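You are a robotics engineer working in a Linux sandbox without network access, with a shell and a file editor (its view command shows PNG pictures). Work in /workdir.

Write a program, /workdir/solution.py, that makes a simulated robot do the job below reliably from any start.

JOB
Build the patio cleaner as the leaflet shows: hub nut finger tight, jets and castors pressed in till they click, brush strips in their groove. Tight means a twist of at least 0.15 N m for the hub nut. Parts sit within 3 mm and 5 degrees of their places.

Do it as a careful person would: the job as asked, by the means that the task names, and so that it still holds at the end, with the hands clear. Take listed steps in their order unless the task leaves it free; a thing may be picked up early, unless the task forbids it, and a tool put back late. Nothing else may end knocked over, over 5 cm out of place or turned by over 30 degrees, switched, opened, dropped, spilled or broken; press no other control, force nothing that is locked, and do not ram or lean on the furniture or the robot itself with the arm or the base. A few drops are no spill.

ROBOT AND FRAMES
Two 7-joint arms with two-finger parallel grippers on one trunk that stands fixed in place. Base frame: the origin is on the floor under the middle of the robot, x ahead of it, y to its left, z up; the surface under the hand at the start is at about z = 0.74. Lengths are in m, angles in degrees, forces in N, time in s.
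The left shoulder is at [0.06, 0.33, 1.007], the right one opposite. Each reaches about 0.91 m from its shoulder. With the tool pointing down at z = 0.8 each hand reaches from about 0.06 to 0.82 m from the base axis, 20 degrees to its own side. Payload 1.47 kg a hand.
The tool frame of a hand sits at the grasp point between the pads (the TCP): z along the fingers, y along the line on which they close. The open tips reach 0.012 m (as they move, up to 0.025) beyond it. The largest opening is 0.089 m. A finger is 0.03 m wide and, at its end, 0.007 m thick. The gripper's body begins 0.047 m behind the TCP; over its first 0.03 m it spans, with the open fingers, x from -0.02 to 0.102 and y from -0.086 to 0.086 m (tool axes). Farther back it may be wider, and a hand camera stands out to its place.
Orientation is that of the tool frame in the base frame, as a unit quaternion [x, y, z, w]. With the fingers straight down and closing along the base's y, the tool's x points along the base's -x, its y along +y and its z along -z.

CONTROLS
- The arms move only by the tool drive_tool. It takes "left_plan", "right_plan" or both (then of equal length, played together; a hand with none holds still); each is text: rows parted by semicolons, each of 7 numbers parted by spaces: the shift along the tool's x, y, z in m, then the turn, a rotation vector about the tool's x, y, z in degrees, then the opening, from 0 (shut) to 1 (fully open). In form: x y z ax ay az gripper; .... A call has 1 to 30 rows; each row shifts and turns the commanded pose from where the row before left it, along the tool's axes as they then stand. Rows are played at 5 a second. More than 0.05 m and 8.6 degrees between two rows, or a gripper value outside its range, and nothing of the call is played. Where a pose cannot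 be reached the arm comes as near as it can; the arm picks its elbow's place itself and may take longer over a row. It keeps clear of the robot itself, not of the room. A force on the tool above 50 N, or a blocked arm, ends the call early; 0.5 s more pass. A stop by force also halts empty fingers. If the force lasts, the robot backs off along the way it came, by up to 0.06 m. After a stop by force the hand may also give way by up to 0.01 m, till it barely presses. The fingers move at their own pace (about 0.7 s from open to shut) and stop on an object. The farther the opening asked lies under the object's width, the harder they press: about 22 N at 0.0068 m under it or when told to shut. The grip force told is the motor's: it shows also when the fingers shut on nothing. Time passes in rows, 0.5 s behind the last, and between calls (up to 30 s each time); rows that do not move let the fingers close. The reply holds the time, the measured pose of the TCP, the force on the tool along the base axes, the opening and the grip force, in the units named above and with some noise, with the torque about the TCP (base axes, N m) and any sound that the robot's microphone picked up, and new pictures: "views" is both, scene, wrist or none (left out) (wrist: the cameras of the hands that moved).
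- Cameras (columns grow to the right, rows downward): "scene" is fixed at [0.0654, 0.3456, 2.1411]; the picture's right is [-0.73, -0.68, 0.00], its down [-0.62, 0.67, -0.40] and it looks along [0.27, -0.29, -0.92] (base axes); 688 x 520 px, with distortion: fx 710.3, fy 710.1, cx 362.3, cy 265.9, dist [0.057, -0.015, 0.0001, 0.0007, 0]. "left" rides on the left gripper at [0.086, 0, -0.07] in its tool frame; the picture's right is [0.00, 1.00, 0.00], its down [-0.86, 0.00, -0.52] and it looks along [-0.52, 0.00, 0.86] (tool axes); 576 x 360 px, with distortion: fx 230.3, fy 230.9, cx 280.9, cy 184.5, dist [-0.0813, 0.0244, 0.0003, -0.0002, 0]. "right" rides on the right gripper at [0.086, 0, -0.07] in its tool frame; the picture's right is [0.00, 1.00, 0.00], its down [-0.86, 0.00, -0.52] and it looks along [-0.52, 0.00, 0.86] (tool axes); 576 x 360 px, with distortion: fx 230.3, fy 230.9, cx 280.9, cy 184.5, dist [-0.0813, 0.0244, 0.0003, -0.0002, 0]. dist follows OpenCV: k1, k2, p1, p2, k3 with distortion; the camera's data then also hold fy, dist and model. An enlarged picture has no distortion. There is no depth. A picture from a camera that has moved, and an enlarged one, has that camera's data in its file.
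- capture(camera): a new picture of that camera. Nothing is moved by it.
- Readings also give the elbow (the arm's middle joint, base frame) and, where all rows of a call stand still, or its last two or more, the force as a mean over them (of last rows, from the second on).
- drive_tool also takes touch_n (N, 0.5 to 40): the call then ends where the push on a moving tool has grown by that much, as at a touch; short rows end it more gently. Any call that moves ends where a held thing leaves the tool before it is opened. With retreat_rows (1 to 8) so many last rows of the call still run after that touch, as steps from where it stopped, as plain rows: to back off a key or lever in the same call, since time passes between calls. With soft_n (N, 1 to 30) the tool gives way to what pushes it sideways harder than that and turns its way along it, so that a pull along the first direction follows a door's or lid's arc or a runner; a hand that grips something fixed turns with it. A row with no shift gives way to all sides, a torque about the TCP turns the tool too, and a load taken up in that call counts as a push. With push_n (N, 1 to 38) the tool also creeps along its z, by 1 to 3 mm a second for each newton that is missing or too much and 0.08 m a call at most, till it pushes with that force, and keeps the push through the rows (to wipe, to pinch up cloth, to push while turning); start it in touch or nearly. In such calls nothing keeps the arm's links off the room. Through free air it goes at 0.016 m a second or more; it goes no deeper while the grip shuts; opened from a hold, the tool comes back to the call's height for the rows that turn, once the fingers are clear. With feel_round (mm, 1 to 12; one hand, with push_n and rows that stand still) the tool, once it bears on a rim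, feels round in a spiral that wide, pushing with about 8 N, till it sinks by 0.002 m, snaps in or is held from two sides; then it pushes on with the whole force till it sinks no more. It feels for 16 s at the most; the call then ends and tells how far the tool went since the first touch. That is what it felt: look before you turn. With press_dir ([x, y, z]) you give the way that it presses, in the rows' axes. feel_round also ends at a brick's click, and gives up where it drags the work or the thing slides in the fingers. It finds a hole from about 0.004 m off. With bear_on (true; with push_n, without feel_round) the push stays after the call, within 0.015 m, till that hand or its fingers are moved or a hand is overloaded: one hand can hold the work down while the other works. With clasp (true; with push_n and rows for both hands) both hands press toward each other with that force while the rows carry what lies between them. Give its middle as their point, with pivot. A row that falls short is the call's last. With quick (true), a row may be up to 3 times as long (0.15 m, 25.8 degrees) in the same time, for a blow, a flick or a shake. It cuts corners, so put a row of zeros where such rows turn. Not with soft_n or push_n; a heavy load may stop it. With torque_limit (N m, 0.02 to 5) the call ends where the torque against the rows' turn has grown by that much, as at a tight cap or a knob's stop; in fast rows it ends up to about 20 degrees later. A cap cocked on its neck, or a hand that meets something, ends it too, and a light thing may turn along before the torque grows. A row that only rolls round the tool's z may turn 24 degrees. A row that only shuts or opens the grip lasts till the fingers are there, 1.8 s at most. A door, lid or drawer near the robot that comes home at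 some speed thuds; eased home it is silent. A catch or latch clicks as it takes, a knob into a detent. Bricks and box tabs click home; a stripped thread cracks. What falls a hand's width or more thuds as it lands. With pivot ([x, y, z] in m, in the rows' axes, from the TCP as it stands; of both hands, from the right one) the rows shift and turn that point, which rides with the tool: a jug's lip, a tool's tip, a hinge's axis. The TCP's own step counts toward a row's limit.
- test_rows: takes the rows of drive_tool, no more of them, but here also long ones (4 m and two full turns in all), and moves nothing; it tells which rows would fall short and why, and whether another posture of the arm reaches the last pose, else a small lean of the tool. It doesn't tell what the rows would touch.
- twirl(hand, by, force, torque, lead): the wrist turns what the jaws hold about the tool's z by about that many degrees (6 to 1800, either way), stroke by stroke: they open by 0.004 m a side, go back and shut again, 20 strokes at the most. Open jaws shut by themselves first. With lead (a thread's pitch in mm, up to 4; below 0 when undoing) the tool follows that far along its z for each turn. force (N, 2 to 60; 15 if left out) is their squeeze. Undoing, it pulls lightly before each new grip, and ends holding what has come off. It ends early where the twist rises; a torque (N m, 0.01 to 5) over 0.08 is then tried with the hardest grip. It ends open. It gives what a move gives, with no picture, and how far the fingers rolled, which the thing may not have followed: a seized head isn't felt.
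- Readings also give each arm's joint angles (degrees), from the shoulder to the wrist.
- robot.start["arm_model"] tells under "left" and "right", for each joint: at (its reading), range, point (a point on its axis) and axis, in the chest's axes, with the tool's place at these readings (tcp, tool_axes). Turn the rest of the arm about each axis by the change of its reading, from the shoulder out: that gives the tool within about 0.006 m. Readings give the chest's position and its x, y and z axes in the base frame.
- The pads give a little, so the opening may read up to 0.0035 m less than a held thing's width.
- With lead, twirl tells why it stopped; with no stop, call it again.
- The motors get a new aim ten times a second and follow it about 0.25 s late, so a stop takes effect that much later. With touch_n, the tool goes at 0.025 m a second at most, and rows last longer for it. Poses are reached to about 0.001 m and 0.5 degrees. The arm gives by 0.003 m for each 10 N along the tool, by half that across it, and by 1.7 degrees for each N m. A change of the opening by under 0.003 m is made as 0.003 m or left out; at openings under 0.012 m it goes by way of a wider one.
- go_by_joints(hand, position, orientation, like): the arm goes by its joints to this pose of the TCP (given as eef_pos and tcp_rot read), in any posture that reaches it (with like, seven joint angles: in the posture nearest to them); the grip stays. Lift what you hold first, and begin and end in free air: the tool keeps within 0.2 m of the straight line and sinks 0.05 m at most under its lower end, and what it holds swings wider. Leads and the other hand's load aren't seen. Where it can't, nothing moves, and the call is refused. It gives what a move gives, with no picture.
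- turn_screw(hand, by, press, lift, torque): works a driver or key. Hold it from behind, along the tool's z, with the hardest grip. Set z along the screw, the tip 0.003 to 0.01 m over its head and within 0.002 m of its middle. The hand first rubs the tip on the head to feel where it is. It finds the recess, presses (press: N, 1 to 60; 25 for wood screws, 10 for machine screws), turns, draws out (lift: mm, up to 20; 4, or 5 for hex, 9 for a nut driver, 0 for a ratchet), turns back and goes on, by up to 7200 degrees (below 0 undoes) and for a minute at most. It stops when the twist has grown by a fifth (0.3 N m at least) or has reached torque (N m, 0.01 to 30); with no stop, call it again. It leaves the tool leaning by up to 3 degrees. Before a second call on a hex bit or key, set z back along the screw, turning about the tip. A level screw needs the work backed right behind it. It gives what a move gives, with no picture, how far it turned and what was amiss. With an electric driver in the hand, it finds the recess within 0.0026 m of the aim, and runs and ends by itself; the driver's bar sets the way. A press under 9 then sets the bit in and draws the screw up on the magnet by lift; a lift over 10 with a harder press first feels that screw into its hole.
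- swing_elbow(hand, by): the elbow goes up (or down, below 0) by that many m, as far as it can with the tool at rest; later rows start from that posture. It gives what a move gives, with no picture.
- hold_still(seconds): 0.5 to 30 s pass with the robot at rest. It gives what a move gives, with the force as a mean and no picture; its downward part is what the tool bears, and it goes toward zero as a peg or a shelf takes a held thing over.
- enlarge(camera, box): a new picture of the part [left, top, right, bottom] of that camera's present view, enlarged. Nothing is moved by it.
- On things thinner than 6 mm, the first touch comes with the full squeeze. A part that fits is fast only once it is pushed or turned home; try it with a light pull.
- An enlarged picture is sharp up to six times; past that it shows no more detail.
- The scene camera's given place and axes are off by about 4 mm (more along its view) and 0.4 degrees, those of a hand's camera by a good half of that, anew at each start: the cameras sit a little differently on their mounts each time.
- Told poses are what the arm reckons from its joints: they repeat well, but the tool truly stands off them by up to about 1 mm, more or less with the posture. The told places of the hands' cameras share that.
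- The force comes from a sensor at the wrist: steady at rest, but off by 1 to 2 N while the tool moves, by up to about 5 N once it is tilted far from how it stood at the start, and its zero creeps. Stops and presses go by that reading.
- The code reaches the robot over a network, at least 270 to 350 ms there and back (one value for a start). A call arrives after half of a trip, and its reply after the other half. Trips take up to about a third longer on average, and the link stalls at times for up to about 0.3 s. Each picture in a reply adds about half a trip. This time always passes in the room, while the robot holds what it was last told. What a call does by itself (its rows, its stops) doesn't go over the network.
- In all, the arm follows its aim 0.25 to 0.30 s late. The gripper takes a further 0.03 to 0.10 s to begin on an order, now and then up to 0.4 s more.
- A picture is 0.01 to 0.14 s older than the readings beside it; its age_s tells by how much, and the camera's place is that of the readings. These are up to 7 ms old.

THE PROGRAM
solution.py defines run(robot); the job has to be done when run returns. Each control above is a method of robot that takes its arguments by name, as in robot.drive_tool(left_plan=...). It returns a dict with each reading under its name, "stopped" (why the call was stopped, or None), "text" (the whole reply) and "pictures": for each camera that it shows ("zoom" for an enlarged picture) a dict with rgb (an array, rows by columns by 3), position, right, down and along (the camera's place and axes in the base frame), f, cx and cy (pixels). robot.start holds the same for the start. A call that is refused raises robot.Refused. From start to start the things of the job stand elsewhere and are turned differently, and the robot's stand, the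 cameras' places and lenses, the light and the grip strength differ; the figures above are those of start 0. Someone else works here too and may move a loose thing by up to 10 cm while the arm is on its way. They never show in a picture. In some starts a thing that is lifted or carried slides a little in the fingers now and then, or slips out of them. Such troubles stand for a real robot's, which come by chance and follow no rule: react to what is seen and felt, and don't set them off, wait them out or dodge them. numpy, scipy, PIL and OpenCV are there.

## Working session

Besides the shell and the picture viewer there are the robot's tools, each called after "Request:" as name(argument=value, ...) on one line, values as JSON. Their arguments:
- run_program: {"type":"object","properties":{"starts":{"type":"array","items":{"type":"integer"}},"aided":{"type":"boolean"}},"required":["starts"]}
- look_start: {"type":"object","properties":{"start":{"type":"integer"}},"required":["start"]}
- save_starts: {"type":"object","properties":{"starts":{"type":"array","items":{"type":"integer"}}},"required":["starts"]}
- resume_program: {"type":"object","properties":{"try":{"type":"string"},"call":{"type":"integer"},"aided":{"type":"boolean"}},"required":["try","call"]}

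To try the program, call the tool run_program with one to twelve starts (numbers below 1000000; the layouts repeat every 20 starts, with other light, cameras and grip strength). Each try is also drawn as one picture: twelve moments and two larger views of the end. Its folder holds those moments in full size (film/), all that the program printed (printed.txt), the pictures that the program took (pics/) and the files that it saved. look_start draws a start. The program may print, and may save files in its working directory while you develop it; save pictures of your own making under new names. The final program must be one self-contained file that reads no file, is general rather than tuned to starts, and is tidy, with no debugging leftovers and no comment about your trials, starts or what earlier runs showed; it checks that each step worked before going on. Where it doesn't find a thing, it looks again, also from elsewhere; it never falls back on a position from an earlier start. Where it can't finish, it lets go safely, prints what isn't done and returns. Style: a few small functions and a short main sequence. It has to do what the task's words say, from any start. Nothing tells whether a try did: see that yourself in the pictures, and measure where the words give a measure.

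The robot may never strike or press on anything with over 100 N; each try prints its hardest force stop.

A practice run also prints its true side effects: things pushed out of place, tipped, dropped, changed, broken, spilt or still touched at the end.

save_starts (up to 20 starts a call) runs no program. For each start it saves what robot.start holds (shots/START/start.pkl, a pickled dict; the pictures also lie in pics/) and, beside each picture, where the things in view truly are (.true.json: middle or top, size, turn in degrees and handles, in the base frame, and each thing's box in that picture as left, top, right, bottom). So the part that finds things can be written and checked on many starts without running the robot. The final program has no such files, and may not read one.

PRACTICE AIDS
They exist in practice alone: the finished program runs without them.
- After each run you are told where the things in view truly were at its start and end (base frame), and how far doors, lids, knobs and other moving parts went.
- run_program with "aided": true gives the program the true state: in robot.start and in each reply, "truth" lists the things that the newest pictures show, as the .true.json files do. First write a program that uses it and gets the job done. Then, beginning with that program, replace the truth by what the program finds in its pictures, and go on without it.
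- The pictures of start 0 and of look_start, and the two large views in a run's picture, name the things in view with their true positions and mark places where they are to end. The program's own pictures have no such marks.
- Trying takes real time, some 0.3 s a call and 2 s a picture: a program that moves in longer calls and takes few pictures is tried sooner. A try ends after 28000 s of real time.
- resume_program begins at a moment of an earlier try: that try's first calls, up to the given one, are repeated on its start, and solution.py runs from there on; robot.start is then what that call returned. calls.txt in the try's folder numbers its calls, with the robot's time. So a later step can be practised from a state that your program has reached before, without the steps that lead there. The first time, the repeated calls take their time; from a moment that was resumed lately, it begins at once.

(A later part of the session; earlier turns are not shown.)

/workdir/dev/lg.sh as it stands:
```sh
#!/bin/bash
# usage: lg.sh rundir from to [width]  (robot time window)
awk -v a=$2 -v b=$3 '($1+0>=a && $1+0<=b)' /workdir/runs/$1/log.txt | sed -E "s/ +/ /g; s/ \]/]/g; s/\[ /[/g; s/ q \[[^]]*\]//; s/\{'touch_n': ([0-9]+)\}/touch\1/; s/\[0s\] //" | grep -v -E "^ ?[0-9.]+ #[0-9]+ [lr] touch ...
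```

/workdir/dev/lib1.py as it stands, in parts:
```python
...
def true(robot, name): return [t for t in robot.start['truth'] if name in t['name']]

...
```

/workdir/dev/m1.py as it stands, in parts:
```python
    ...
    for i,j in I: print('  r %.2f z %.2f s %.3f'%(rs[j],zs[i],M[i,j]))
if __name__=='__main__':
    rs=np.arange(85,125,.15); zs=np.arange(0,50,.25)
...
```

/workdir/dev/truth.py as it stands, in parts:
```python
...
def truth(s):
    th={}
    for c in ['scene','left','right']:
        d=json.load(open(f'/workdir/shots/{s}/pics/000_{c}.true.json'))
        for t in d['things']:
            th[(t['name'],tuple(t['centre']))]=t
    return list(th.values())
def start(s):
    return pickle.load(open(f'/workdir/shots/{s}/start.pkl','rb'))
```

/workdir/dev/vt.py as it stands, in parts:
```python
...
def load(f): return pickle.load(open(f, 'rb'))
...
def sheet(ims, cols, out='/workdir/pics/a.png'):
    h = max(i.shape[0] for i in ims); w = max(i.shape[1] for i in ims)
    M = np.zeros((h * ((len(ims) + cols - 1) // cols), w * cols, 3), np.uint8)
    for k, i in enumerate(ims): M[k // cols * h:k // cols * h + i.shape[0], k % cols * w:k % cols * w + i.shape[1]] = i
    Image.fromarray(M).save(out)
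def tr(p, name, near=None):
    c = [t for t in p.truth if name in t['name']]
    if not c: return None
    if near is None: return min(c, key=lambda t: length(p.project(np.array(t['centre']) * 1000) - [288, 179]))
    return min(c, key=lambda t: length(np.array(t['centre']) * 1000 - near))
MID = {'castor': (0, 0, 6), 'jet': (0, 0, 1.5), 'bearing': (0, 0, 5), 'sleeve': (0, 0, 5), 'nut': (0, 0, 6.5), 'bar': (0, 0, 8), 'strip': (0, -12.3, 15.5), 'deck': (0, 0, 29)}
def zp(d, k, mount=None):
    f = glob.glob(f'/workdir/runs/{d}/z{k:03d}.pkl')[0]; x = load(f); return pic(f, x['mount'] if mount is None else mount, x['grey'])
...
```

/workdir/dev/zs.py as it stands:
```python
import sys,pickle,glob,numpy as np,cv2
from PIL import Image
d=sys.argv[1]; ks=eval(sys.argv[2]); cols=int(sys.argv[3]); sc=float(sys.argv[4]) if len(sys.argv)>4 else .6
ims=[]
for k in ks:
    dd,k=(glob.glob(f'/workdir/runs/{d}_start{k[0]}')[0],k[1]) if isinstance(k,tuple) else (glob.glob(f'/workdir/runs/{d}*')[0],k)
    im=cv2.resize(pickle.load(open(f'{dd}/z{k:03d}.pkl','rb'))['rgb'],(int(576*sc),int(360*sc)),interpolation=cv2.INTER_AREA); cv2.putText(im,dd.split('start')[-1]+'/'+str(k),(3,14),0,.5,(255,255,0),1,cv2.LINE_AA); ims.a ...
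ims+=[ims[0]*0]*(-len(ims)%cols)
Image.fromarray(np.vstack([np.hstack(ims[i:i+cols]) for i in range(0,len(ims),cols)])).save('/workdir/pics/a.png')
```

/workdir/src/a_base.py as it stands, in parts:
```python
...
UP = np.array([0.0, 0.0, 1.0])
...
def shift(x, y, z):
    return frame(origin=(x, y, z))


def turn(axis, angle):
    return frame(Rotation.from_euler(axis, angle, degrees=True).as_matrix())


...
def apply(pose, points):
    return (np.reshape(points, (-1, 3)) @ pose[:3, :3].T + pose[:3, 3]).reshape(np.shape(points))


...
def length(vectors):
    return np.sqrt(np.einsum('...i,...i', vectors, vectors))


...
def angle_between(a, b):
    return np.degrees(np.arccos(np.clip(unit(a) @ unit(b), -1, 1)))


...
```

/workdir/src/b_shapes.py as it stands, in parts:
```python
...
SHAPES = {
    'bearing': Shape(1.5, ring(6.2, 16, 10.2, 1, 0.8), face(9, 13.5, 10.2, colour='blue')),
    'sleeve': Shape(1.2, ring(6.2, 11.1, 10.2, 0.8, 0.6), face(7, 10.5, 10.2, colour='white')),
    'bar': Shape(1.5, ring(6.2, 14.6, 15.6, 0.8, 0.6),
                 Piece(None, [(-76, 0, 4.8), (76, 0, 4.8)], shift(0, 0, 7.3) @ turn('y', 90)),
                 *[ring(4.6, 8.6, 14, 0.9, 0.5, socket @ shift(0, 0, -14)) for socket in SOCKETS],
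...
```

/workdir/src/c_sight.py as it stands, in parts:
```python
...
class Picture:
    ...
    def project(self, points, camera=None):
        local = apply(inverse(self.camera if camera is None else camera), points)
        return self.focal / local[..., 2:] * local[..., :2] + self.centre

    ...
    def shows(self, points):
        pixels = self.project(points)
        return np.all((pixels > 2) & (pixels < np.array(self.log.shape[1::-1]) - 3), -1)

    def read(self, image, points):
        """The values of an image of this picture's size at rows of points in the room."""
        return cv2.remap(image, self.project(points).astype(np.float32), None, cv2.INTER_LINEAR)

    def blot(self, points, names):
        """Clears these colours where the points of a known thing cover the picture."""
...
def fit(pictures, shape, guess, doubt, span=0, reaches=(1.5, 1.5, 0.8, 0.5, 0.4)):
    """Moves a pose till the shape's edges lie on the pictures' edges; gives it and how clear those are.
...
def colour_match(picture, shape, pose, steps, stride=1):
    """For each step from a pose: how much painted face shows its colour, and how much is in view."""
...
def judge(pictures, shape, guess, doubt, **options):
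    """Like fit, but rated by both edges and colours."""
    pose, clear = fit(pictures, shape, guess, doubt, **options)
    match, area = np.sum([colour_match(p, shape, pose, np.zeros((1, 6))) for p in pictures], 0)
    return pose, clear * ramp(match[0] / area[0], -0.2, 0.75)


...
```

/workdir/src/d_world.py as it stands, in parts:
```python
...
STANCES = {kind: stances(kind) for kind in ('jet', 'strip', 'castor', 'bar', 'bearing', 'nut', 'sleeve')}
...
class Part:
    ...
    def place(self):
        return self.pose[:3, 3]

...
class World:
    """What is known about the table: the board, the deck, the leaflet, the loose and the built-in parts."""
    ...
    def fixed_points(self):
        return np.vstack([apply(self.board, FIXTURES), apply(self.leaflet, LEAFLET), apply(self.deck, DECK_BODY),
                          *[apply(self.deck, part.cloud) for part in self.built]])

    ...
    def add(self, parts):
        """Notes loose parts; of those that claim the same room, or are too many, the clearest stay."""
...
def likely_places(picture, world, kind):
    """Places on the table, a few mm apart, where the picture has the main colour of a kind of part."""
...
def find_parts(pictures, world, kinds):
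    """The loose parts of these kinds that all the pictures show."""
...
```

```bash
cd /workdir && python3 -c "
import pickle
s=pickle.load(open('shots/0/start.pkl','rb'))
import json
for side in ('left','right'):
    m=s['arm_model'][side]
    print(side, type(m))
    if isinstance(m,dict):
        for k,v in m.items():
            if isinstance(v,list) and isinstance(v[0],dict):
                for j in v: print('  ',j)
            else: print(k,v)
print([ (k,v) for k,v in s['arm_model'].items() if k not in('left','right')])
print([k for k in s])
"
grep -h -o "([a-z ]*row [0-9]*: [^;]*;" runs/010*/log.txt | sed -E 's/row [0-9]+/row/' | sort | uniq -c | sort -rn | head -20; grep -h "'left hand out of reach\|'right hand out of reach" runs/010*/log.txt | head -3 | cut -c1-300
```

```text
left <class 'dict'>
at [28.03, 1.06, 6.37, 106.89, -0.12, 72.04, -145.52]
range [[-175.0, 175.0], [-116.0, 118.0], [-175.0, 175.0], [-3.0, 181.0], [-175.0, 175.0], [-95.0, 178.0], [-175.0, 175.0]]
point [[0.06, 0.33, 0.0], [0.06, 0.33, 0.0], [0.0648, 0.3275, 0.2929], [0.1081, 0.2978, 0.292], [0.3966, 0.1002, 0.2602], [0.3966, 0.1002, 0.2602], [0.4593, 0.0572, 0.1632]]
axis [[0.0, 0.0, -1.0], [0.4699, 0.8827, 0.0], [-0.0163, 0.0087, -0.9998], [0.5649, 0.8252, -0.0021], [-0.7847, 0.5379, 0.308], [0.5654, 0.8248, 0.0], [-0.0003, 0.0002, 1.0]]
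slides [False, False, False, False, False, False, False]
tcp [0.4594, 0.0572, 0.0134]
tool_axes [[-1.0, -0.0008, -0.0003], [-0.0008, 1.0, -0.0002], [0.0003, -0.0002, -1.0]]
right <class 'dict'>
at [73.4, -43.57, -42.38, 127.96, -27.84, 87.38, -138.91]
range [[-175.0, 175.0], [-116.0, 118.0], [-175.0, 175.0], [-3.0, 181.0], [-175.0, 175.0], [-95.0, 178.0], [-175.0, 175.0]]
point [[0.06, -0.33, 0.0], [0.06, -0.33, 0.0], [0.0023, -0.5235, 0.2123], [0.0442, -0.5067, 0.239], [0.3275, -0.3061, 0.2924], [0.3275, -0.3061, 0.2924], [0.3849, -0.2561, 0.1955]]
axis [[0.0, 0.0, 1.0], [-0.9583, 0.2857, 0.0], [-0.1969, -0.6605, 0.7246], [-0.5684, 0.6791, 0.4645], [0.751, 0.6589, -0.0442], [-0.6596, 0.7516, -0.0024], [0.0027, -0.0008, -1.0]]
slides [False, False, False, False, False, False, False]
tcp [0.3853, -0.2562, 0.0457]
tool_axes [[-1.0, -0.0032, -0.0026], [-0.0032, 1.0, -0.0008], [0.0027, -0.0008, -1.0]]
[]
['stopped', 'text', 't', 'left_eef_pos', 'left_tcp_rot', 'left_ft_force', 'left_torque', 'left_grip_width', 'left_gripper_force', 'left_joint angles', 'left_elbow', 'right_eef_pos', 'right_tcp_rot', 'right_ft_force', 'right_torque', 'right_grip_width', 'right_gripper_force', 'right_joint angles', 'right_elbow', 'chest position', 'chest axes', 'pictures', 'arm_model']
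    872 (row: the arm would meet the other arm;
    533 (row: the arm would meet the robot's body;
    312 (row: joint 2, 4 at its end (1 is at the shoulder);
     79 (row: joint 6, 7 at its end (1 is at the shoulder);
     22 (row: joint 5 at its end (1 is at the shoulder);
     16 (row: joint 6 at its end (1 is at the shoulder);
     11 (row: joint 1 at its end (1 is at the shoulder);
      9 (row: joint 2, 7 at its end (1 is at the shoulder);
      8 (row: the arm is stretched;
      6 (row: joint 4 at its end (1 is at the shoulder);
      3 (row: joint 3, 5 at its end (1 is at the shoulder);
      2 (row: joint 1, 6 at its end (1 is at the shoulder);
 754.0    #320 r  {} [392.8  88.3 869.4] w0.0 F [ 0.1 -0.8 -0.2] q [175 -70 -93 133  54 -74 -86] ['right hand out of reach, approached as far as the arm can: row 5 (row 5: joint 1 at its end (1 is at the shoulder); short by 0.003 m and 8.0 degrees)']
 756.2    #322 r  {'touch_n': 3} [393.4  87.7 868.5] w0.0 F [ 0.3 -0.5 -0.1] q [175 -69 -93 132  56 -73 -87] ['right hand out of reach, approached as far as the arm can: row 1 (row 1: joint 1 at its end (1 is at the shoulder); short by 0.002 m and 4.0 degrees)']
 762.7    #326 r  {} [387.9  82.1 862.4] w88.9 F [-0.3 -1.1 -0.3] q [175 -71 -92 133  56 -75 -88] ['right hand out of reach, approached as far as the arm can: row 2 (row 2: joint 1 at its end (1 is at the shoulder); short by 0.009 m and 6.0 degrees)']
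```

```bash
cd /workdir && sed -n 20,26p runs/010_start10/calls.txt | cut -c1-200; grep -E "^ *[0-9.]+ +#[0-9]+ [lr] " runs/010_start10/log.txt | grep -v "push_n\|twirl" | sed -E 's/^ *([0-9.]+) +#([0-9]+) ([lr]) .*\} (\[[^]]*\]) w.* q (\[[^]]*\]).*/\1 \3 \4 \5/' | sed -E 's/ +/ /g' | head -60 | awk '{printf "%s%s", $0, (NR%2?"   ||   ":"\n")}'
```

```text
20 58.9 s enlarge
21 63.9 s drive_tool
22 65.0 s swing_elbow
23 69.6 s drive_tool
24 70.0 s enlarge
25 74.5 s drive_tool
26 74.9 s enlarge
155.5 r [ 410.7 -154.1 776.7] [ 24 7 2 145 -1 28 5]   ||   169.7 r [495.3 -0.3 790.8] [ 33 28 5 110 -3 42 1]
204.3 r [ 506.8 -305.2 778. ] [ 13 15 -9 134 4 31 78]   ||   218.2 r [499.7 2.2 823.9] [ 28 25 10 109 -5 45 0]
258.8 r [ 388.5 -349.3 776.7] [ 3 -2 -6 158 0 25 0]   ||   273.0 r [493.3 -1.6 807.8] [ 25 27 13 109 -8 45 -48]
310.8 r [ 512.4 -347.9 778.7] [ 16 16 -18 132 9 32 -4]   ||   322.1 r [494.2 -0.8 834.6] [ 36 22 1 111 -1 45 3]
512.7 r [ 506.8 -158.8 777.9] [ 49 22 -28 126 17 36 -41]   ||   523.4 r [ 396. -324.6 778.1] [ 41 -2 -41 157 -3 25 42]
551.8 r [ 393. -321.7 781.9] [-28 21 17 127 14 68 21]   ||   573.2 r [492.6 -62.4 813.4] [ 59 54 -19 74 -19 96 140]
585.3 r [490.7 -84.9 833.5] [ 27 15 3 121 -2 44 1]   ||   624.0 r [ 361. -239.3 778.7] [ 94 -30 -115 156 53 40 -152]
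642.5 r [497. 60.5 819.1] [ 71 33 -40 112 74 48 71]   ||   654.5 r [496.3 81.2 833.2] [ 70 38 -34 93 24 56 -15]
694.7 r [ 643.1 -178.6 775.6] [ 36 52 -34 78 32 70 6]   ||   704.3 r [ 456.9 -405.8 775.8] [ 37 15 -46 140 18 33 -43]
727.8 r [ 471.6 -400.9 770.7] [ 122 -38 -123 120 -42 67 4]   ||   746.9 r [387.4 85.2 818.9] [ 175 -92 -111 139 2 -90 -78]
754.0 r [392.8 88.3 869.4] [175 -70 -93 133 54 -74 -86]   ||   756.2 r [393.4 87.7 868.5] [175 -69 -93 132 56 -73 -87]
762.7 r [387.9 82.1 862.4] [175 -71 -92 133 56 -75 -88]   ||   797.0 r [ 456.9 -250. 784.8] [ 160 -64 -136 77 158 -78 -134]
803.7 r [ 380.8 -108.5 860.8] [ 175 -53 -106 153 67 -95 -26]   ||   809.7 r [ 391.1 -112.4 861.8] [ 120 -115 -72 145 88 -67 -175]
816.4 r [375.4 -97.4 861.6] [ 175 -53 -106 156 61 -95 -34]   ||   828.1 r [ 392.7 -115.5 812.7] [ 105 -54 -102 155 39 15 -129]
839.4 r [393. -93.7 845.6] [ 64 -1 -28 140 -1 41 0]   ||   900.8 r [ 572.6 -216.8 795.1] [ 26 25 -14 115 9 41 -9]
911.8 r [ 585.1 -102.4 823.4] [ 31 29 -8 102 6 49 -6]   ||   921.0 r [ 586. -102.3 845.8] [ 31 27 -9 101 5 52 -4]
1397.4 l [586.1 279.4 787.4] [-11 27 17 114 -12 41 -67]   ||   1409.4 l [384.4 3.3 821.6] [ 10 14 35 129 -11 40 -40]
1449.3 l [396.2 240. 787. ] [-10 -2 25 154 1 28 -76]   ||   1461.2 l [603.6 -6.4 821.7] [ 13 45 27 81 -22 59 -48]
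1499.0 l [519.8 234.9 787.3] [-27 22 39 128 -22 37 -62]   ||   1511.1 l [501.3 107.5 828.4] [ -3 16 31 126 -21 37 41]
1527.3 l [500.4 107.3 825.2] [ 1 12 26 135 -39 22 55]   ||   1558.0 l [497.2 108.7 821.8] [ 8 10 18 138 -60 17 78]
1619.6 l [456.6 220.3 787.2] [-10 10 25 140 -8 32 101]   ||   1632.1 l [ 482.4 -107.5 827. ] [ 17 41 37 92 -28 56 52]
```

```bash
cd /workdir && python3 dev/zs.py 010_start15 "[141,142,143,144,145,146,147,148,149]" 3 0.7; dev/lg.sh 010_start15 1374 1790 250 | grep -E "inspect|choose|pick|measure|line_up" | cut -c1-170 | head -40
```

```text
1374.0 inspect z150 #641 [2s] strip [480 366 755] err [-0.5 0.9 0.4] tilt 90/91 yaw -164.3/-164.0 q0.55
1374.0 choose_transfer z150 #642 l [481 366 789] lean 0 cam+0 roll 11 w31+10 in hand [-0. -5.5 21.6] RELAY [442.8 335.5 759.8]
1391.4 pick z151 #651 ok w30.8 fit q0.71 d [-0.1 0.2 0. -0.5 -0.1 0.1]
1396.5 measure_held z152 #654 strip [442 356 795] err [-1.1 1.7 0.1] tilt 36/35 yaw 174.1/180.0 q0.70 slide [-1.8 -1. 1.6 -0.8 7.3 -0.1]
1413.2 inspect z154 #664 [2s] NONE for strip [443. 342. 740.] q1.00
1431.6 inspect z158 #673 [2s] strip [396 140 766] err [-0.3 0.3 -0.4] tilt 0/0 yaw -89.9/-90.0 q0.54
1431.6 choose_transfer z158 #675 l [408 140 790] lean 0 cam+0 roll -61 w8+10 in hand [-0. -0. 19.3]
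1447.4 pick z159 #683 ok w7.6 fit q0.52 d [0.1 0. 0. 0.2 -0.1 -0.4]
1451.2 measure_held z160 #686 [1s] strip [492 -19 857] err [-0.5 0.1 0.9] tilt 2/0 yaw -90.4/-90.0 q0.39 slide [-1.3 -0.5 -1.2 -0.5 -2.1 0.]
1455.7 measure_held z162 #690 [1s] strip [492 -20 857] err [-0.3 0.1 -0.1] tilt 1/1 yaw -90.7/-90.0 q0.40 slide [0.2 -0.5 0.3 0.4 0.5 0.3]
1460.2 measure_held z164 #694 [1s] strip [492 -21 856] err [0.2 0.8 -0.5] tilt 1/1 yaw -91.0/-90.0 q0.40 slide [0. -0.1 0.7 0.2 0.1 0.2]
1464.7 measure_held z166 #698 [1s] strip [493 -27 856] err [-0.3 -4.6 -1.3] tilt 1/1 yaw -93.9/-90.0 q0.39 slide [5.4 0.1 0.9 0. 0.7 2.9]
1469.2 measure_held z168 #702 [1s] strip [494 -22 856] err [0.8 1. -2.] tilt 1/1 yaw -91.6/-90.0 q0.40 slide [-5.4 -0.4 0.5 0.1 -0.3 -2.3]
1473.9 measure_held z170 #706 [1s] strip [494 -23 857] err [0.8 1. -1.1] tilt 1/1 yaw -91.4/-90.0 q0.40 slide [-0. 0. -0.3 -0. -0.2 -0.]
1473.9 line_up z171 #707 [6s] LOST
1518.9 inspect z175 #728 [2s] strip [440 377 755] err [-0.7 0.3 0.1] tilt 90/91 yaw -173.0/-173.0 q0.56
1518.9 choose_transfer z175 #729 l [440 377 789] lean 0 cam+0 roll -0 w31+10 in hand [-0. -5.5 21.6] RELAY [435.2 157.5 769.8]
1536.7 pick z176 #738 ok w30.8 fit q0.72 d [0. 0.4 0.1 -0.4 0. 0.]
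1541.8 measure_held z177 #741 [1s] strip [445 175 805] err [-0.2 2. 0.1] tilt 36/36 yaw 149.3/150.0 q0.74 slide [-0.2 -1.1 1.1 -0.5 0.7 0.1]
1558.7 inspect z179 #751 [3s] strip [454 173 773] err [-0.8 0.3 -1.] tilt 90/90 yaw 147.3/147.0 q0.57
1558.7 choose_transfer z179 #752 [1s] l [449 177 802] lean 0 cam-0 roll -11 w31+10 in hand [5. -5.5 16.6] RELAY [435.2 157.5 773.8]
1573.8 pick z180 #759 FAILED w41.2 fit q0.65 d [0. 0.2 0.4 0.5 0.1 -0.1]
1593.6 inspect z184 #770 [3s] strip [454 173 773] err [-0.2 0.4 -0.7] tilt 90/90 yaw 147.3/147.0 q0.59
1593.6 choose_transfer z184 #771 [1s] l [453 174 802] lean 0 cam+0 roll -11 w31+10 in hand [0. -5.5 16.6] RELAY [442.8 335.5 763.8]
1609.3 pick z185 #778 FAILED w41.2 fit q0.67 d [0.1 0.5 0.3 0.2 -0.1 -0.]
1629.9 inspect z189 #789 [3s] strip [454 173 773] err [0. -0.6 -0.6] tilt 90/90 yaw 147.2/147.0 q0.59
1629.9 choose_transfer z189 #790 [1s] l [453 174 802] lean 0 cam+0 roll -11 w31+10 in hand [-0. -5.5 16.6] RELAY [442.8 335.5 763.8]
1645.3 pick z190 #797 FAILED w40.5 fit q0.66 d [0.1 0.4 0.3 0.4 -0.1 -0.]
1666.3 inspect z194 #808 [3s] strip [454 173 773] err [-0.1 0.4 -0.7] tilt 90/90 yaw 147.1/147.0 q0.60
1666.3 choose_transfer z194 #809 [1s] l [453 174 802] lean 0 cam-0 roll -11 w31+10 in hand [0. -5.5 16.6] RELAY [442.8 335.5 763.8]
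1682.1 pick z195 #816 FAILED w40.5 fit q0.66 d [0. 0.5 0.2 0.4 -0.1 -0.1]
1702.6 inspect z199 #827 [3s] strip [454 173 773] err [-0.1 0.4 -0.6] tilt 90/90 yaw 147.2/147.0 q0.59
1702.6 choose_transfer z199 #828 [1s] l [453 174 802] lean 0 cam-0 roll -11 w31+10 in hand [-0. -5.5 16.6] RELAY [442.8 335.5 763.8]
1718.5 pick z200 #835 FAILED w40.7 fit q0.68 d [0.2 0.4 0.2 0.3 0. -0.]
1738.7 inspect z204 #846 [3s] strip [454 173 773] err [-0.4 0.5 -0.6] tilt 90/90 yaw 147.2/147.0 q0.60
1738.7 choose_transfer z204 #847 [1s] l [453 174 808] lean 10 cam+10 roll -11 w31+10 in hand [-5. -5.5 21.6] RELAY [442.8 335.5 759.8]
1755.8 pick z205 #855 ok w31.2 fit q0.69 d [0.4 0.7 0.1 0.2 0.2 0.2]
1760.7 measure_held z206 #858 strip [443 355 797] err [-1.3 1.2 0.3] tilt 31/29 yaw -179.7/-179.0 q0.64 slide [-0.3 -1. 1. 3.9 -0.4 0.3]
1783.2 inspect z208 #870 [2s] strip [482 4 785] err [1.3 1.6 1.5] tilt 92/91 yaw -93.6/-94.0 q0.53
1783.2 choose_transfer z208 #870 NONE
```

View /workdir/pics/a.png

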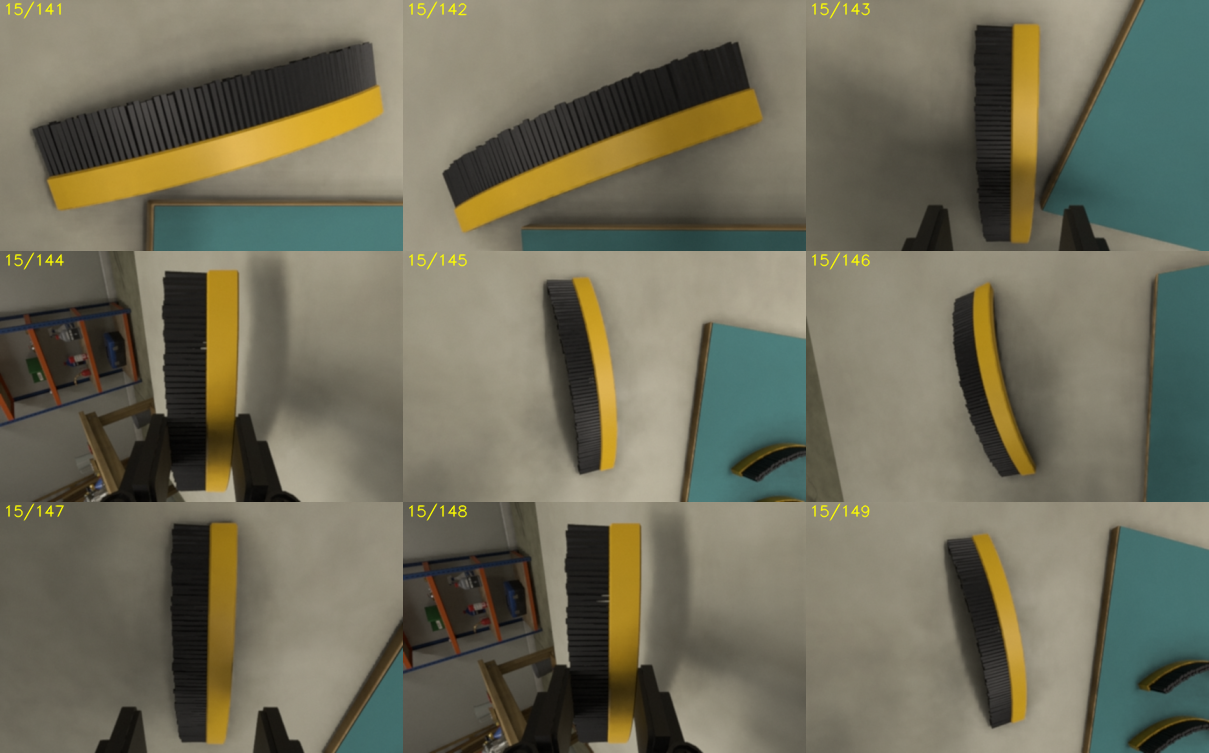

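```bash
cd /workdir && python3 dev/zs.py 010 "[(3,41),(3,42),(2,294),(2,295),(10,105),(10,106),(15,106),(15,178),(15,179)]" 3 0.7; dev/lg.sh 010_start15 1396 1414 250 | cut -c1-200; dev/lg.sh 010_start16 133 600 200 | grep -E "inspect|choose|pick|look_at" | cut -c1-170
```

```text
1396.5 measure_held z152 #654 strip [442 356 795] err [-1.1 1.7 0.1] tilt 36/35 yaw 174.1/180.0 q0.70 slide [-1.8 -1. 1.6 -0.8 7.3 -0.1]
1413.2 inspect z154 #664 [2s] NONE for strip [443. 342. 740.] q1.00
 154.2 inspect z19 #54 [1s] bearing [392 -87 754] err [-0.1 -1.3 -0.8] tilt 0/0 yaw 42.2/-167.0 q0.76
 154.2 choose_transfer z19 #54 [1s] NONE
 163.9 inspect z21 #59 [1s] bearing [392 -87 755] err [-0. -1.4 -0.3] tilt 0/0 yaw 89.9/-167.0 q0.76
 163.9 choose_transfer z21 #60 r [392 -87 776] lean 0 cam+0 roll -2 w32+10 in hand [0. -0. 21.6]
 178.4 pick z22 #68 ok w31.7 fit q0.78 d [0. 0.1 0.2 -0.1 0.1 0.]
 201.7 look_at_seat z28 #83 [2s] bearing [545 48 763] err [0.4 -2. -1.6] tilt 1/0 yaw -0.4/-165.0 q0.62 off [-0. -0.3 -1.2] []
 380.1 inspect z48 #138 [2s] NONE for sleeve [732. 365. 751.] q0.30
 559.6 inspect z70 #197 [1s] NONE for sleeve [340. -108. 747.] q0.25
 585.8 inspect z74 #207 [1s] sleeve [384 -251 756] err [-0.6 -0.1 0.8] tilt 0/0 yaw 0.1/10.0 q0.77
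 585.8 choose_transfer z74 #208 r [384 -251 778] lean 0 cam-0 roll 1 w22+10 in hand [-0. -0. 22.]
 599.7 pick z75 #216 ok w21.1 fit q0.75 d [0.2 -0.4 -0.2 -0.1 -0.1 0.]
```

View /workdir/pics/a.png

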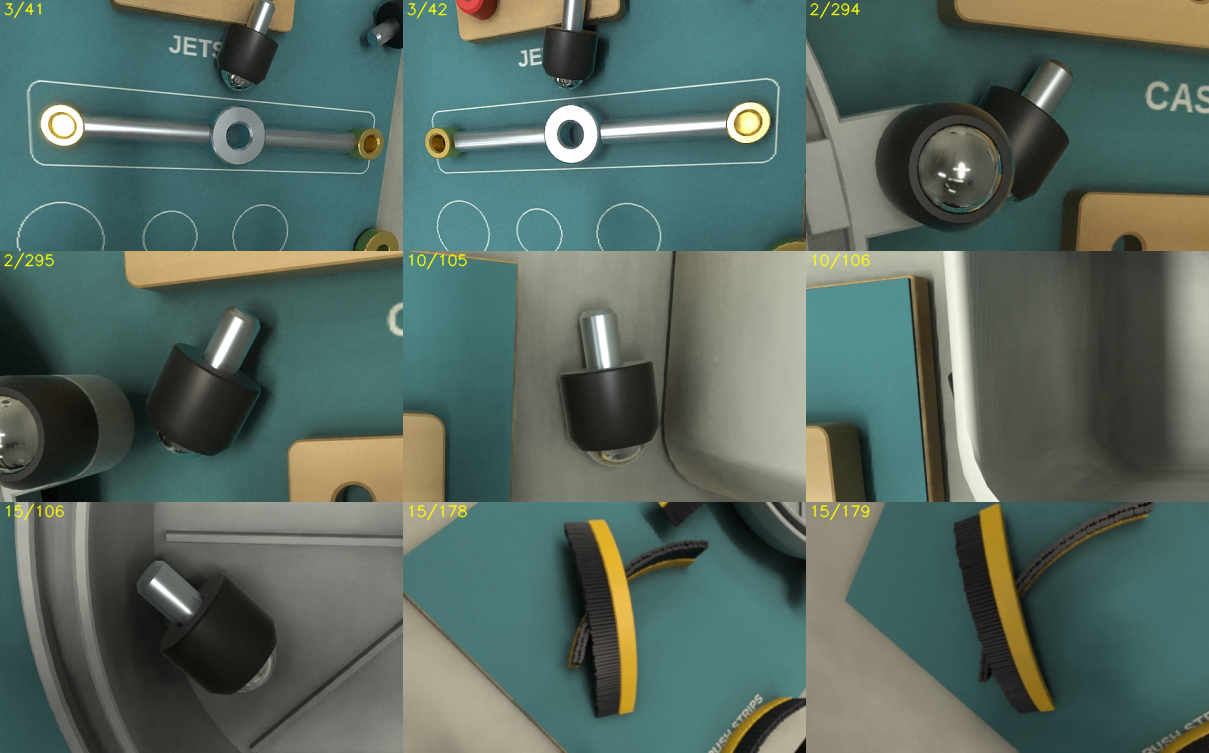

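```bash
cd /workdir && cat dev/truth.py | head -20; python3 - <<'E'
import json,glob,numpy as np
for s in range(20):
    T={}
    for f in glob.glob(f'shots/{s}/**/*.true.json',recursive=True):
        j=json.load(open(f)); L=j if isinstance(j,list) else j.get('things') or j.get('truth')
        for t in L: T[(t['name'],tuple(t.get('centre',t.get('top'))))]=t
    D=[t for t in T.values() if 'deck' in t['name']][0]['centre']
    o=[(t['name'],np.round((np.array(t.get('centre',t.get('top')))-[D[0],D[1],.74])*1000).astype(int).tolist(),t.get('size'),t.get('yaw')) for t in T.values() if not any(k in t['name'] for k in('castor','jet','strip','bearing','sleeve','bar','nut','deck','board'))]
    print(s,D[:2],o)
E
dev/lg.sh 010_start15 0 1560 330 | grep scan | sed -E 's/(cas|jet|bea|sle|nut|bar)\([^ ]* ?//g' | tail -5;  dev/lg.sh 010_start16 0 600 330 | grep scan | sed -E 's/(str|nut)\([^ ]* ?//g'
```

```text
import json,pickle
import numpy as np
def truth(s):
    th={}
    for c in ['scene','left','right']:
        d=json.load(open(f'/workdir/shots/{s}/pics/000_{c}.true.json'))
        for t in d['things']:
            th[(t['name'],tuple(t['centre']))]=t
    return list(th.values())
def start(s):
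    return pickle.load(open(f'/workdir/shots/{s}/start.pkl','rb'))
0 [0.545, -0.05] []
1 [0.445, 0.0] []
2 [0.445, -0.05] []
3 [0.595, 0.0] []
4 [0.495, 0.1] []
5 [0.595, -0.05] []
6 [0.495, 0.0] []
7 [0.545, 0.05] []
8 [0.495, -0.1] []
9 [0.495, 0.1] []
10 [0.495, 0.0] []
11 [0.545, 0.0] []
12 [0.445, -0.05] []
13 [0.495, 0.0] []
14 [0.495, 0.05] []
15 [0.445, -0.1] []
16 [0.545, 0.05] []
17 [0.545, 0.05] []
18 [0.495, -0.1] []
19 [0.495, 0.0] []
 131.4 scan z17 #40 [42s] str(598,224)0.62 str(408,140)0.56 str(247,-240)0.50 str(296,154)0.49 
 939.6 scan z105 #417 [7s] str(598,224)0.62 str(408,140)0.56 str(247,-240)0.50 str(296,154)0.49 
1421.4 scan z156 #668 [2s] str(408,140)0.56 str(445,365)0.55 str(247,-240)0.50 str(296,154)0.49
1493.0 scan z173 #716 [7s] str(445,365)0.55 str(247,-240)0.50 str(296,154)0.49
 137.1 scan z17 #48 [40s] cas(664,-317)0.61 jet(679,-137)0.59 cas(687,-221)0.58 cas(536,-102)0.53 bea(391,-87)0.52 jet(580,-302)0.49 cas(578,-146)0.48 bar(465,-291)0.44
 282.9 scan z37 #109 [36s] bar(467,-287)0.60 jet(679,-137)0.58 cas(686,-221)0.54 cas(578,-146)0.52 cas(536,-102)0.51 jet(580,-302)0.48 cas(666,-318)0.42
 360.1 scan z46 #131 [38s] jet(679,-137)0.62 bar(465,-290)0.62 cas(687,-220)0.55 cas(536,-102)0.48 jet(579,-302)0.48 cas(657,-331)0.34 cas(579,-147)0.33 sle(731,364)0.30 
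 392.5 scan z50 #142 [7s] jet(679,-137)0.62 bar(465,-290)0.62 cas(687,-220)0.55 cas(536,-102)0.48 jet(579,-302)0.48 cas(657,-331)0.34 cas(579,-147)0.33 
 464.5 scan z59 #166 [35s] jet(679,-137)0.62 bar(465,-290)0.61 cas(687,-220)0.55 cas(577,-144)0.54 cas(665,-318)0.54 cas(535,-102)0.49 jet(579,-302)0.48
 546.1 scan z68 #192 [34s] bar(465,-291)0.59 jet(679,-137)0.58 cas(665,-317)0.57 cas(687,-222)0.55 cas(536,-102)0.52 jet(580,-302)0.49 cas(578,-146)0.49 sle(340,-107)0.25
 574.9 scan z72 #201 [8s] bar(465,-291)0.59 sle(384,-253)0.59 jet(679,-137)0.58 cas(665,-317)0.57 cas(687,-222)0.55 cas(536,-102)0.52 jet(580,-302)0.49 cas(578,-146)0.49 
```

```bash
cd /workdir && python3 - <<'E'
import sys; sys.path.insert(0,'dev')
from truth import *
for s in (15,16):
    print(s,[(t['name'].split()[-1][:3],[round(v*1000) for v in t['centre']],t['tilt']) for t in truth(s) if 'strip' in t['name'] or 'sleeve' in t['name']])
E
ls runs/010_start15 | grep tile | head -9 | tr '\n' ' '; ls runs/010_start16 | grep tile | head -9| tr '\n' ' '; python3 dev/zs.py 010 "[(15,6),(15,7),(15,15),(16,15),(16,16),(16,14)]" 3 0.8
```

```text
15 [('sle', [451, -435, 755], 0), ('str', [285, 153, 766], 0), ('str', [395, 140, 766], 0), ('str', [457, 140, 766], 0), ('str', [613, 230, 755], 91)]
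16 [('sle', [385, -251, 755], 0), ('str', [433, 290, 766], 0), ('str', [495, 290, 766], 0), ('str', [571, 328, 766], 0), ('str', [717, 363, 755], 92)]
tile006.pkl tile007.pkl tile008.pkl tile012.pkl tile013.pkl tile014.pkl tile015.pkl tile016.pkl tile017.pkl tile006.pkl tile007.pkl tile008.pkl tile012.pkl tile013.pkl tile014.pkl tile015.pkl tile016.pkl tile017.pkl 
```

View /workdir/pics/a.png

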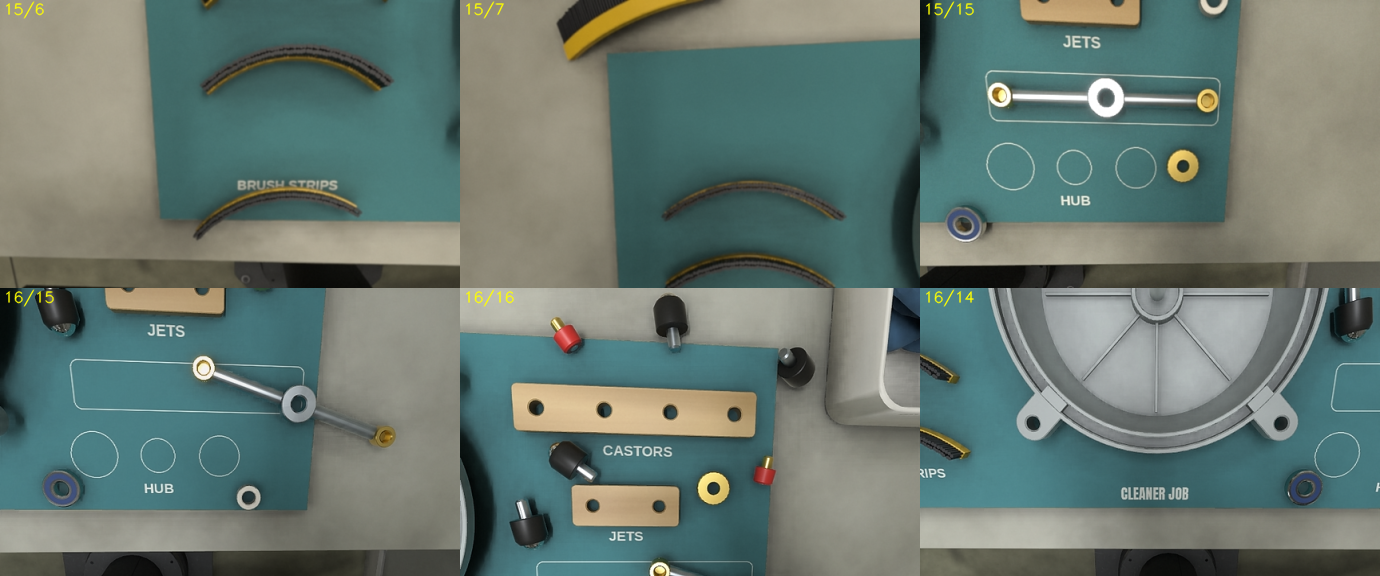

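```bash
cd /workdir && ls runs/007_start4 | tr '\n' ' ' | cut -c1-600; echo; cat dev/t10.py | head -30; cat dev/t11.py | head -30
```

```text
calls.txt film film.png p01_wide.pkl p01_wide.png p02_cal_right.pkl p02_cal_right.png p03_cal_right.pkl p03_cal_right.png p04_cal_right.pkl p04_cal_right.png p05_tile.pkl p05_tile.png p06_tile.pkl p06_tile.png p07_tile.pkl p07_tile.png p08_tile.pkl p08_tile.png p09_jet.pkl p09_jet.png p10_jet.pkl p10_jet.png p11_castor.pkl p11_castor.png p12_castor.pkl p12_castor.png p13_castor.pkl p13_castor.png p14_castor.pkl p14_castor.png p15_bearing.pkl p15_bearing.png p16_bearing_held.pkl p16_bearing_held.png p17_bearing_held.pkl p17_bearing_held.png p18_bearing_held.pkl p18_bearing_held.png p19_sleeve.p

exec(open('/workdir/dev/vt.py').read())
d='008_start15'
m,g,D,res=calibrate([zp(d,k) for k in (15,16,17)],shift(445,-100,750)); print(difference(MOUNT,m),D[:3,3],res)
ims=[]
for kind,k,a in (('bar',40,shift(377,-350,750)@turn('z',-90)),('nut',24,shift(324,-415,750)),('bearing',38,shift(271,-222,750))):
    P=[zp(d,j,m) for j in (k,k+1)]; S=SHAPES[kind]
    r=judge(P,S,a,(3,5)); print(kind,r[1],fit(P,S,a,(3,5))[1],vs(kind,r[0],P[0]))
    ims+=[overlay(p,[(S,r[0])],1.5 if kind=='bar' else 1.3,None if kind=='bar' else (864,330)) for p in P]
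sheet(ims,2)
exec(open('/workdir/dev/vt.py').read())
d='008_start15'
m,g,D,res=calibrate([zp(d,k) for k in (3,4,5)],shift(445,-100,750))
P=[zp(d,k,m) for k in range(9,15)]
up=lambda x,y,yaw,z=765.5,roll=0: shift(x,y,z)@turn('z',yaw)@turn('x',roll)@shift(0,12.3,-15.5)
cases=[(P[2:4],up(457,140,-90)),(P[:2],up(457,140,-90)),(P[:2],up(395,140,-90)),(P[4:],up(613,230,108,755,90))]
M,G=[load(f'/workdir/dev/{n}.pkl') for n in('mounts','grey')]
for s in range(0,10,1):
    f=sorted(glob.glob(f'/workdir/runs/007_start{s}/p*_strip.pkl'))[0]; p=pic(f,M[s,'left'],G[s,'left']); t=tr(p,'strip')
    if t['tilt']<2: c=np.array(t['centre'])*1000; cases.append(([p],up(c[0],c[1],t['yaw'],t['foot_top_z'][0]*1000+15.5)))
def mk(v):
    h,b,t0,t1,H,a1,a2=v
    return Shape(2.5,Piece('grey',[(h,111-t0,111+t0),(H,111-t1,111+t1)],shift(0,-111,0),a1),Piece('brass',[(0,111-b,111+b),(h,111-b,111+b)],shift(0,-111,0),a2))
def sc(v):
    S=mk(v); return np.mean([fit(p,S,g,(1,1),reaches=(1,.5,.4))[1] for p,g in cases])
v=np.array([12,3.9,2.8,3.3,30.3,78,78.7]); st=np.array([.4,.25,.3,.3,.4,.4,.4]); b=sc(v); print(len(cases),sc([9.5,3.9,2.6,3.6,30,78,78.7]),b)
for it in range(4):
    for i in range(7):
        for sg in (1,-1):
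            w=v.copy(); w[i]+=sg*st[i]; c=sc(w)
            if c>b: v,b=w,c; break
    print(v,b); st*=.75
S=mk(v)
for p,g in cases:
    r=judge(p,S,g,(3,5)); print(round(r[1],2),vs('strip',r[0],p[0]))
```

```bash
cd /workdir && cat > dev/bench.py <<'E'
"""survey benchmark: python3 dev/bench.py 'glob' [kinds] [-v]; first survey of each run"""
exec(open('/workdir/dev/vt.py').read())
from multiprocessing import Pool
sys.path.insert(0,'/workdir/dev'); from truth import truth as TRUTH
KINDS=sys.argv[2].split(',') if len(sys.argv)>2 and sys.argv[2]!='all' else list(STANCES)
def one(d):
    cv2.setNumThreads(1); t0=time.process_time(); name=os.path.basename(d); s=int(name.split('start')[1])
    fs=sorted(glob.glob(d+'/tile*.pkl'))[:9]; T={}
    if not fs: return name+' no tiles'
    st=load(fs[-1]); W=World(st['board'],st['leaflet']); W.deck=st['deck']; allp=[]
    for t in TRUTH(s%20): T[(t['name'],tuple(t['centre']))]=t
    for f in fs:
        p=zp(name,int(f[-7:-4]))
        for t in p.truth or []:
            if all(t['name']!=n or length(np.subtract(c,t['centre']))>.01 for n,c in T): T[(t['name'],tuple(t['centre']))]=t
        F=find_parts([p],W,KINDS); W.add(F); allp+=[(x,int(f[-7:-4])) for x in F]
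    out=[]; used=set()
    for t in T.values():
        k=[k for k in KINDS if k in t['name']]
        if not k: continue
        c=np.array(t['centre'])*1000; m=[p for p in W.loose if p.kind==k[0] and length(apply(p.pose,MID[p.kind])-c)<12]
        used|={id(p) for p in m}
        if not m: out.append('MISS %s%s'%(k[0],c.round().astype(int)[:2]))
        elif m[0].quality<.42 or abs(angle_between(m[0].pose[:3,2],UP)-t['tilt'])>25: out.append('weak %s%s %.2f tilt %.0f/%d'%(k[0],c.round().astype(int)[:2],m[0].quality,angle_between(m[0].pose[:3,2],UP),t['tilt']))
    for p,k in allp:
        if not any(p.kind in t['name'] and length(apply(p.pose,MID[p.kind])-np.array(t['centre'])*1000)<25 for t in T.values()): out.append('%s %s%s %.2f z%d'%('FALSE' if p in W.loose else 'false',p.kind,p.place.round().astype(int)[:2],p.quality,k))
    return '%s [%.0fs] %s'%(name,time.process_time()-t0,'; '.join(out))
if __name__=='__main__':
    with Pool(2) as P:
        for r in P.imap(one,sorted(sum([glob.glob('/workdir/runs/'+g) for g in sys.argv[1].split(',')],[]))): print(r,flush=True)
E
export OMP_NUM_THREADS=1 OPENBLAS_NUM_THREADS=1; time python3 dev/bench.py '009*,010*' all
```

```text
009_start13 [37s] MISS strip[383 240]; false strip[611 390] 0.29 z8; false strip[610 395] 0.30 z8; false nut[450 169] 0.29 z13; false nut[454 181] 0.25 z13; false nut[507 177] 0.26 z13; false bar[ 379 -101] 0.30 z14; false bar[ 379 -101] 0.31 z14; false sleeve[ 441 -249] 0.31 z16
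010_start1 [29s] MISS strip[314 272]; weak castor[ 523 -217] 0.38 tilt 178/0; false castor[226  52] 0.32 z14; false bar[ 424 -227] 0.55 z14; false sleeve[ 392 -248] 0.32 z16
010_start10 [31s] MISS strip[383 240]; MISS castor[ 573 -217]; false castor[817 293] 0.28 z8; false castor[793 292] 0.26 z8; false nut[454 168] 0.30 z13; FALSE castor[ 746 -137] 0.32 z17
010_start15 [33s] MISS strip[457 140]; weak castor[ 482 -434] 0.35 tilt 180/90; false castor[618 265] 0.26 z7; FALSE strip[ 248 -241] 0.50 z15
010_start16 [33s] MISS sleeve[ 385 -251]; false nut[502 218] 0.28 z13
010_start2 [32s] MISS sleeve[ 320 -270]; weak castor[ 450 -403] 0.42 tilt 88/90; false bar[ 324 -201] 0.47 z13; false sleeve[ 393 -242] 0.36 z16
010_start3 [35s] weak castor[ 570 -252] 0.38 tilt 90/102; false strip[853 196] 0.25 z8; false nut[552 171] 0.27 z13; false nut[ 520 -157] 0.26 z14; false sleeve[ 542 -250] 0.30 z16
010_start5 [28s] MISS sleeve[ 480 -323]; MISS bar[ 527 -300]; weak castor[ 636 -211] 0.39 tilt 90/90; false strip[742 242] 0.34 z8; false bar[ 561 -284] 0.54 z14
010_start8 [35s] MISS strip[386 174]; weak castor[ 604 -354] 0.41 tilt 90/90; weak castor[ 563 -500] 0.32 tilt 90/90; false castor[620 214] 0.34 z8; false nut[452  73] 0.28 z13; false bar[ 507 -283] 0.46 z14
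real	2m48.539s
user	4m54.406s
sys	0m1.318s
```

```bash
cd /workdir && cat > dev/miss.py <<'E'
exec(open('/workdir/dev/vt.py').read())
def tpose(kind,t):
    c=np.array(t['centre'])*1000
    return shift(*c)@turn('z',t['yaw'])@turn('x',t['tilt'])@shift(*np.negative(MID[kind]))
cases=eval(sys.argv[1]); ims=[]
for d,kind,xy in cases:
    d=os.path.basename(glob.glob('/workdir/runs/'+d)[0])
    fs=sorted(glob.glob(f'/workdir/runs/{d}/tile*.pkl'))[:9]; st=load(fs[-1]); W=World(st['board'],st['leaflet'])
    for f in fs:
        p=zp(d,int(f[-7:-4])); t=tr(p,kind,np.r_[xy,760])
        if t is None or length(np.array(t['centre'][:2])*1000-xy)>10: continue
        pose=tpose(kind,t); S=SHAPES[kind]; vis=p.shows(apply(pose,S.cloud)).mean()
        if vis<.3: continue
        p.blot(W.fixed_points(), ('brass','white','grey'))
        m,a=colour_match(p,S,pose,np.zeros((1,6))); r=judge([p],S,pose,(3,8)); lp=likely_places(p,W,kind)
        print(d,kind,f[-7:-4],'vis %.2f match %.2f q %.2f clear %.2f'%(vis,m[0]/a[0],r[1],fit([p],S,pose,(3,8))[1]),'places near',int((length(lp[:,:2]-xy)<10).sum()),'dens %.2f'%p.density)
        uv=p.project(np.array(t['centre'])*1000); c=(float(uv[0]),float(uv[1])); col=S.paints[0][0]
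        a=cv2.getRectSubPix(p.rgb,(120,80),c); b=cv2.getRectSubPix(np.dstack([p.colours[col],p.colours['brass'],0*p.colours[col]]).astype(np.float32),(120,80),c)
        ims.append(cv2.resize(np.vstack([a,(b*255).astype(np.uint8)]),None,fx=2,fy=2,interpolation=cv2.INTER_CUBIC))
sheet(ims,6)
E
python3 dev/miss.py "[('009*13','strip',(383,240)),('010*t1','strip',(314,272)),('010*t10','castor',(573,-217)),('010*t15','strip',(457,140)),('010*t16','sleeve',(385,-251)),('010*t2','sleeve',(320,-270)),('010*t5','sleeve',(480,-323)),('010*t5','bar',(527,-300)),('010*t8','strip',(386,174)),('010*t1','castor',(523,-217)),('010*t15','castor',(482,-434))]"
```

```text
009_start13 strip 006 vis 1.00 match 0.66 q 0.48 clear 0.54 places near 7 dens 1.37
010_start1 strip 006 vis 1.00 match 0.75 q 0.47 clear 0.47 places near 3 dens 1.37
010_start10 castor 016 vis 1.00 match 0.41 q 0.43 clear 0.66 places near 17 dens 1.42
010_start15 strip 007 vis 1.00 match 0.86 q 0.47 clear 0.47 places near 4 dens 1.42
010_start16 sleeve 015 vis 1.00 match 1.00 q 0.59 clear 0.59 places near 20 dens 1.36
010_start2 sleeve 015 vis 1.00 match 1.00 q 0.60 clear 0.60 places near 27 dens 1.36
010_start5 sleeve 015 vis 1.00 match 0.78 q 0.61 clear 0.61 places near 28 dens 1.36
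010_start5 bar 015 vis 1.00 match 0.58 q 0.52 clear 0.60 places near 22 dens 1.36
010_start8 strip 006 vis 1.00 match 0.72 q 0.45 clear 0.50 places near 3 dens 1.36
010_start1 castor 016 vis 1.00 match 0.52 q 0.50 clear 0.67 places near 19 dens 1.42
010_start15 castor 016 vis 1.00 match 0.84 q 0.46 clear 0.46 places near 19 dens 1.42
```

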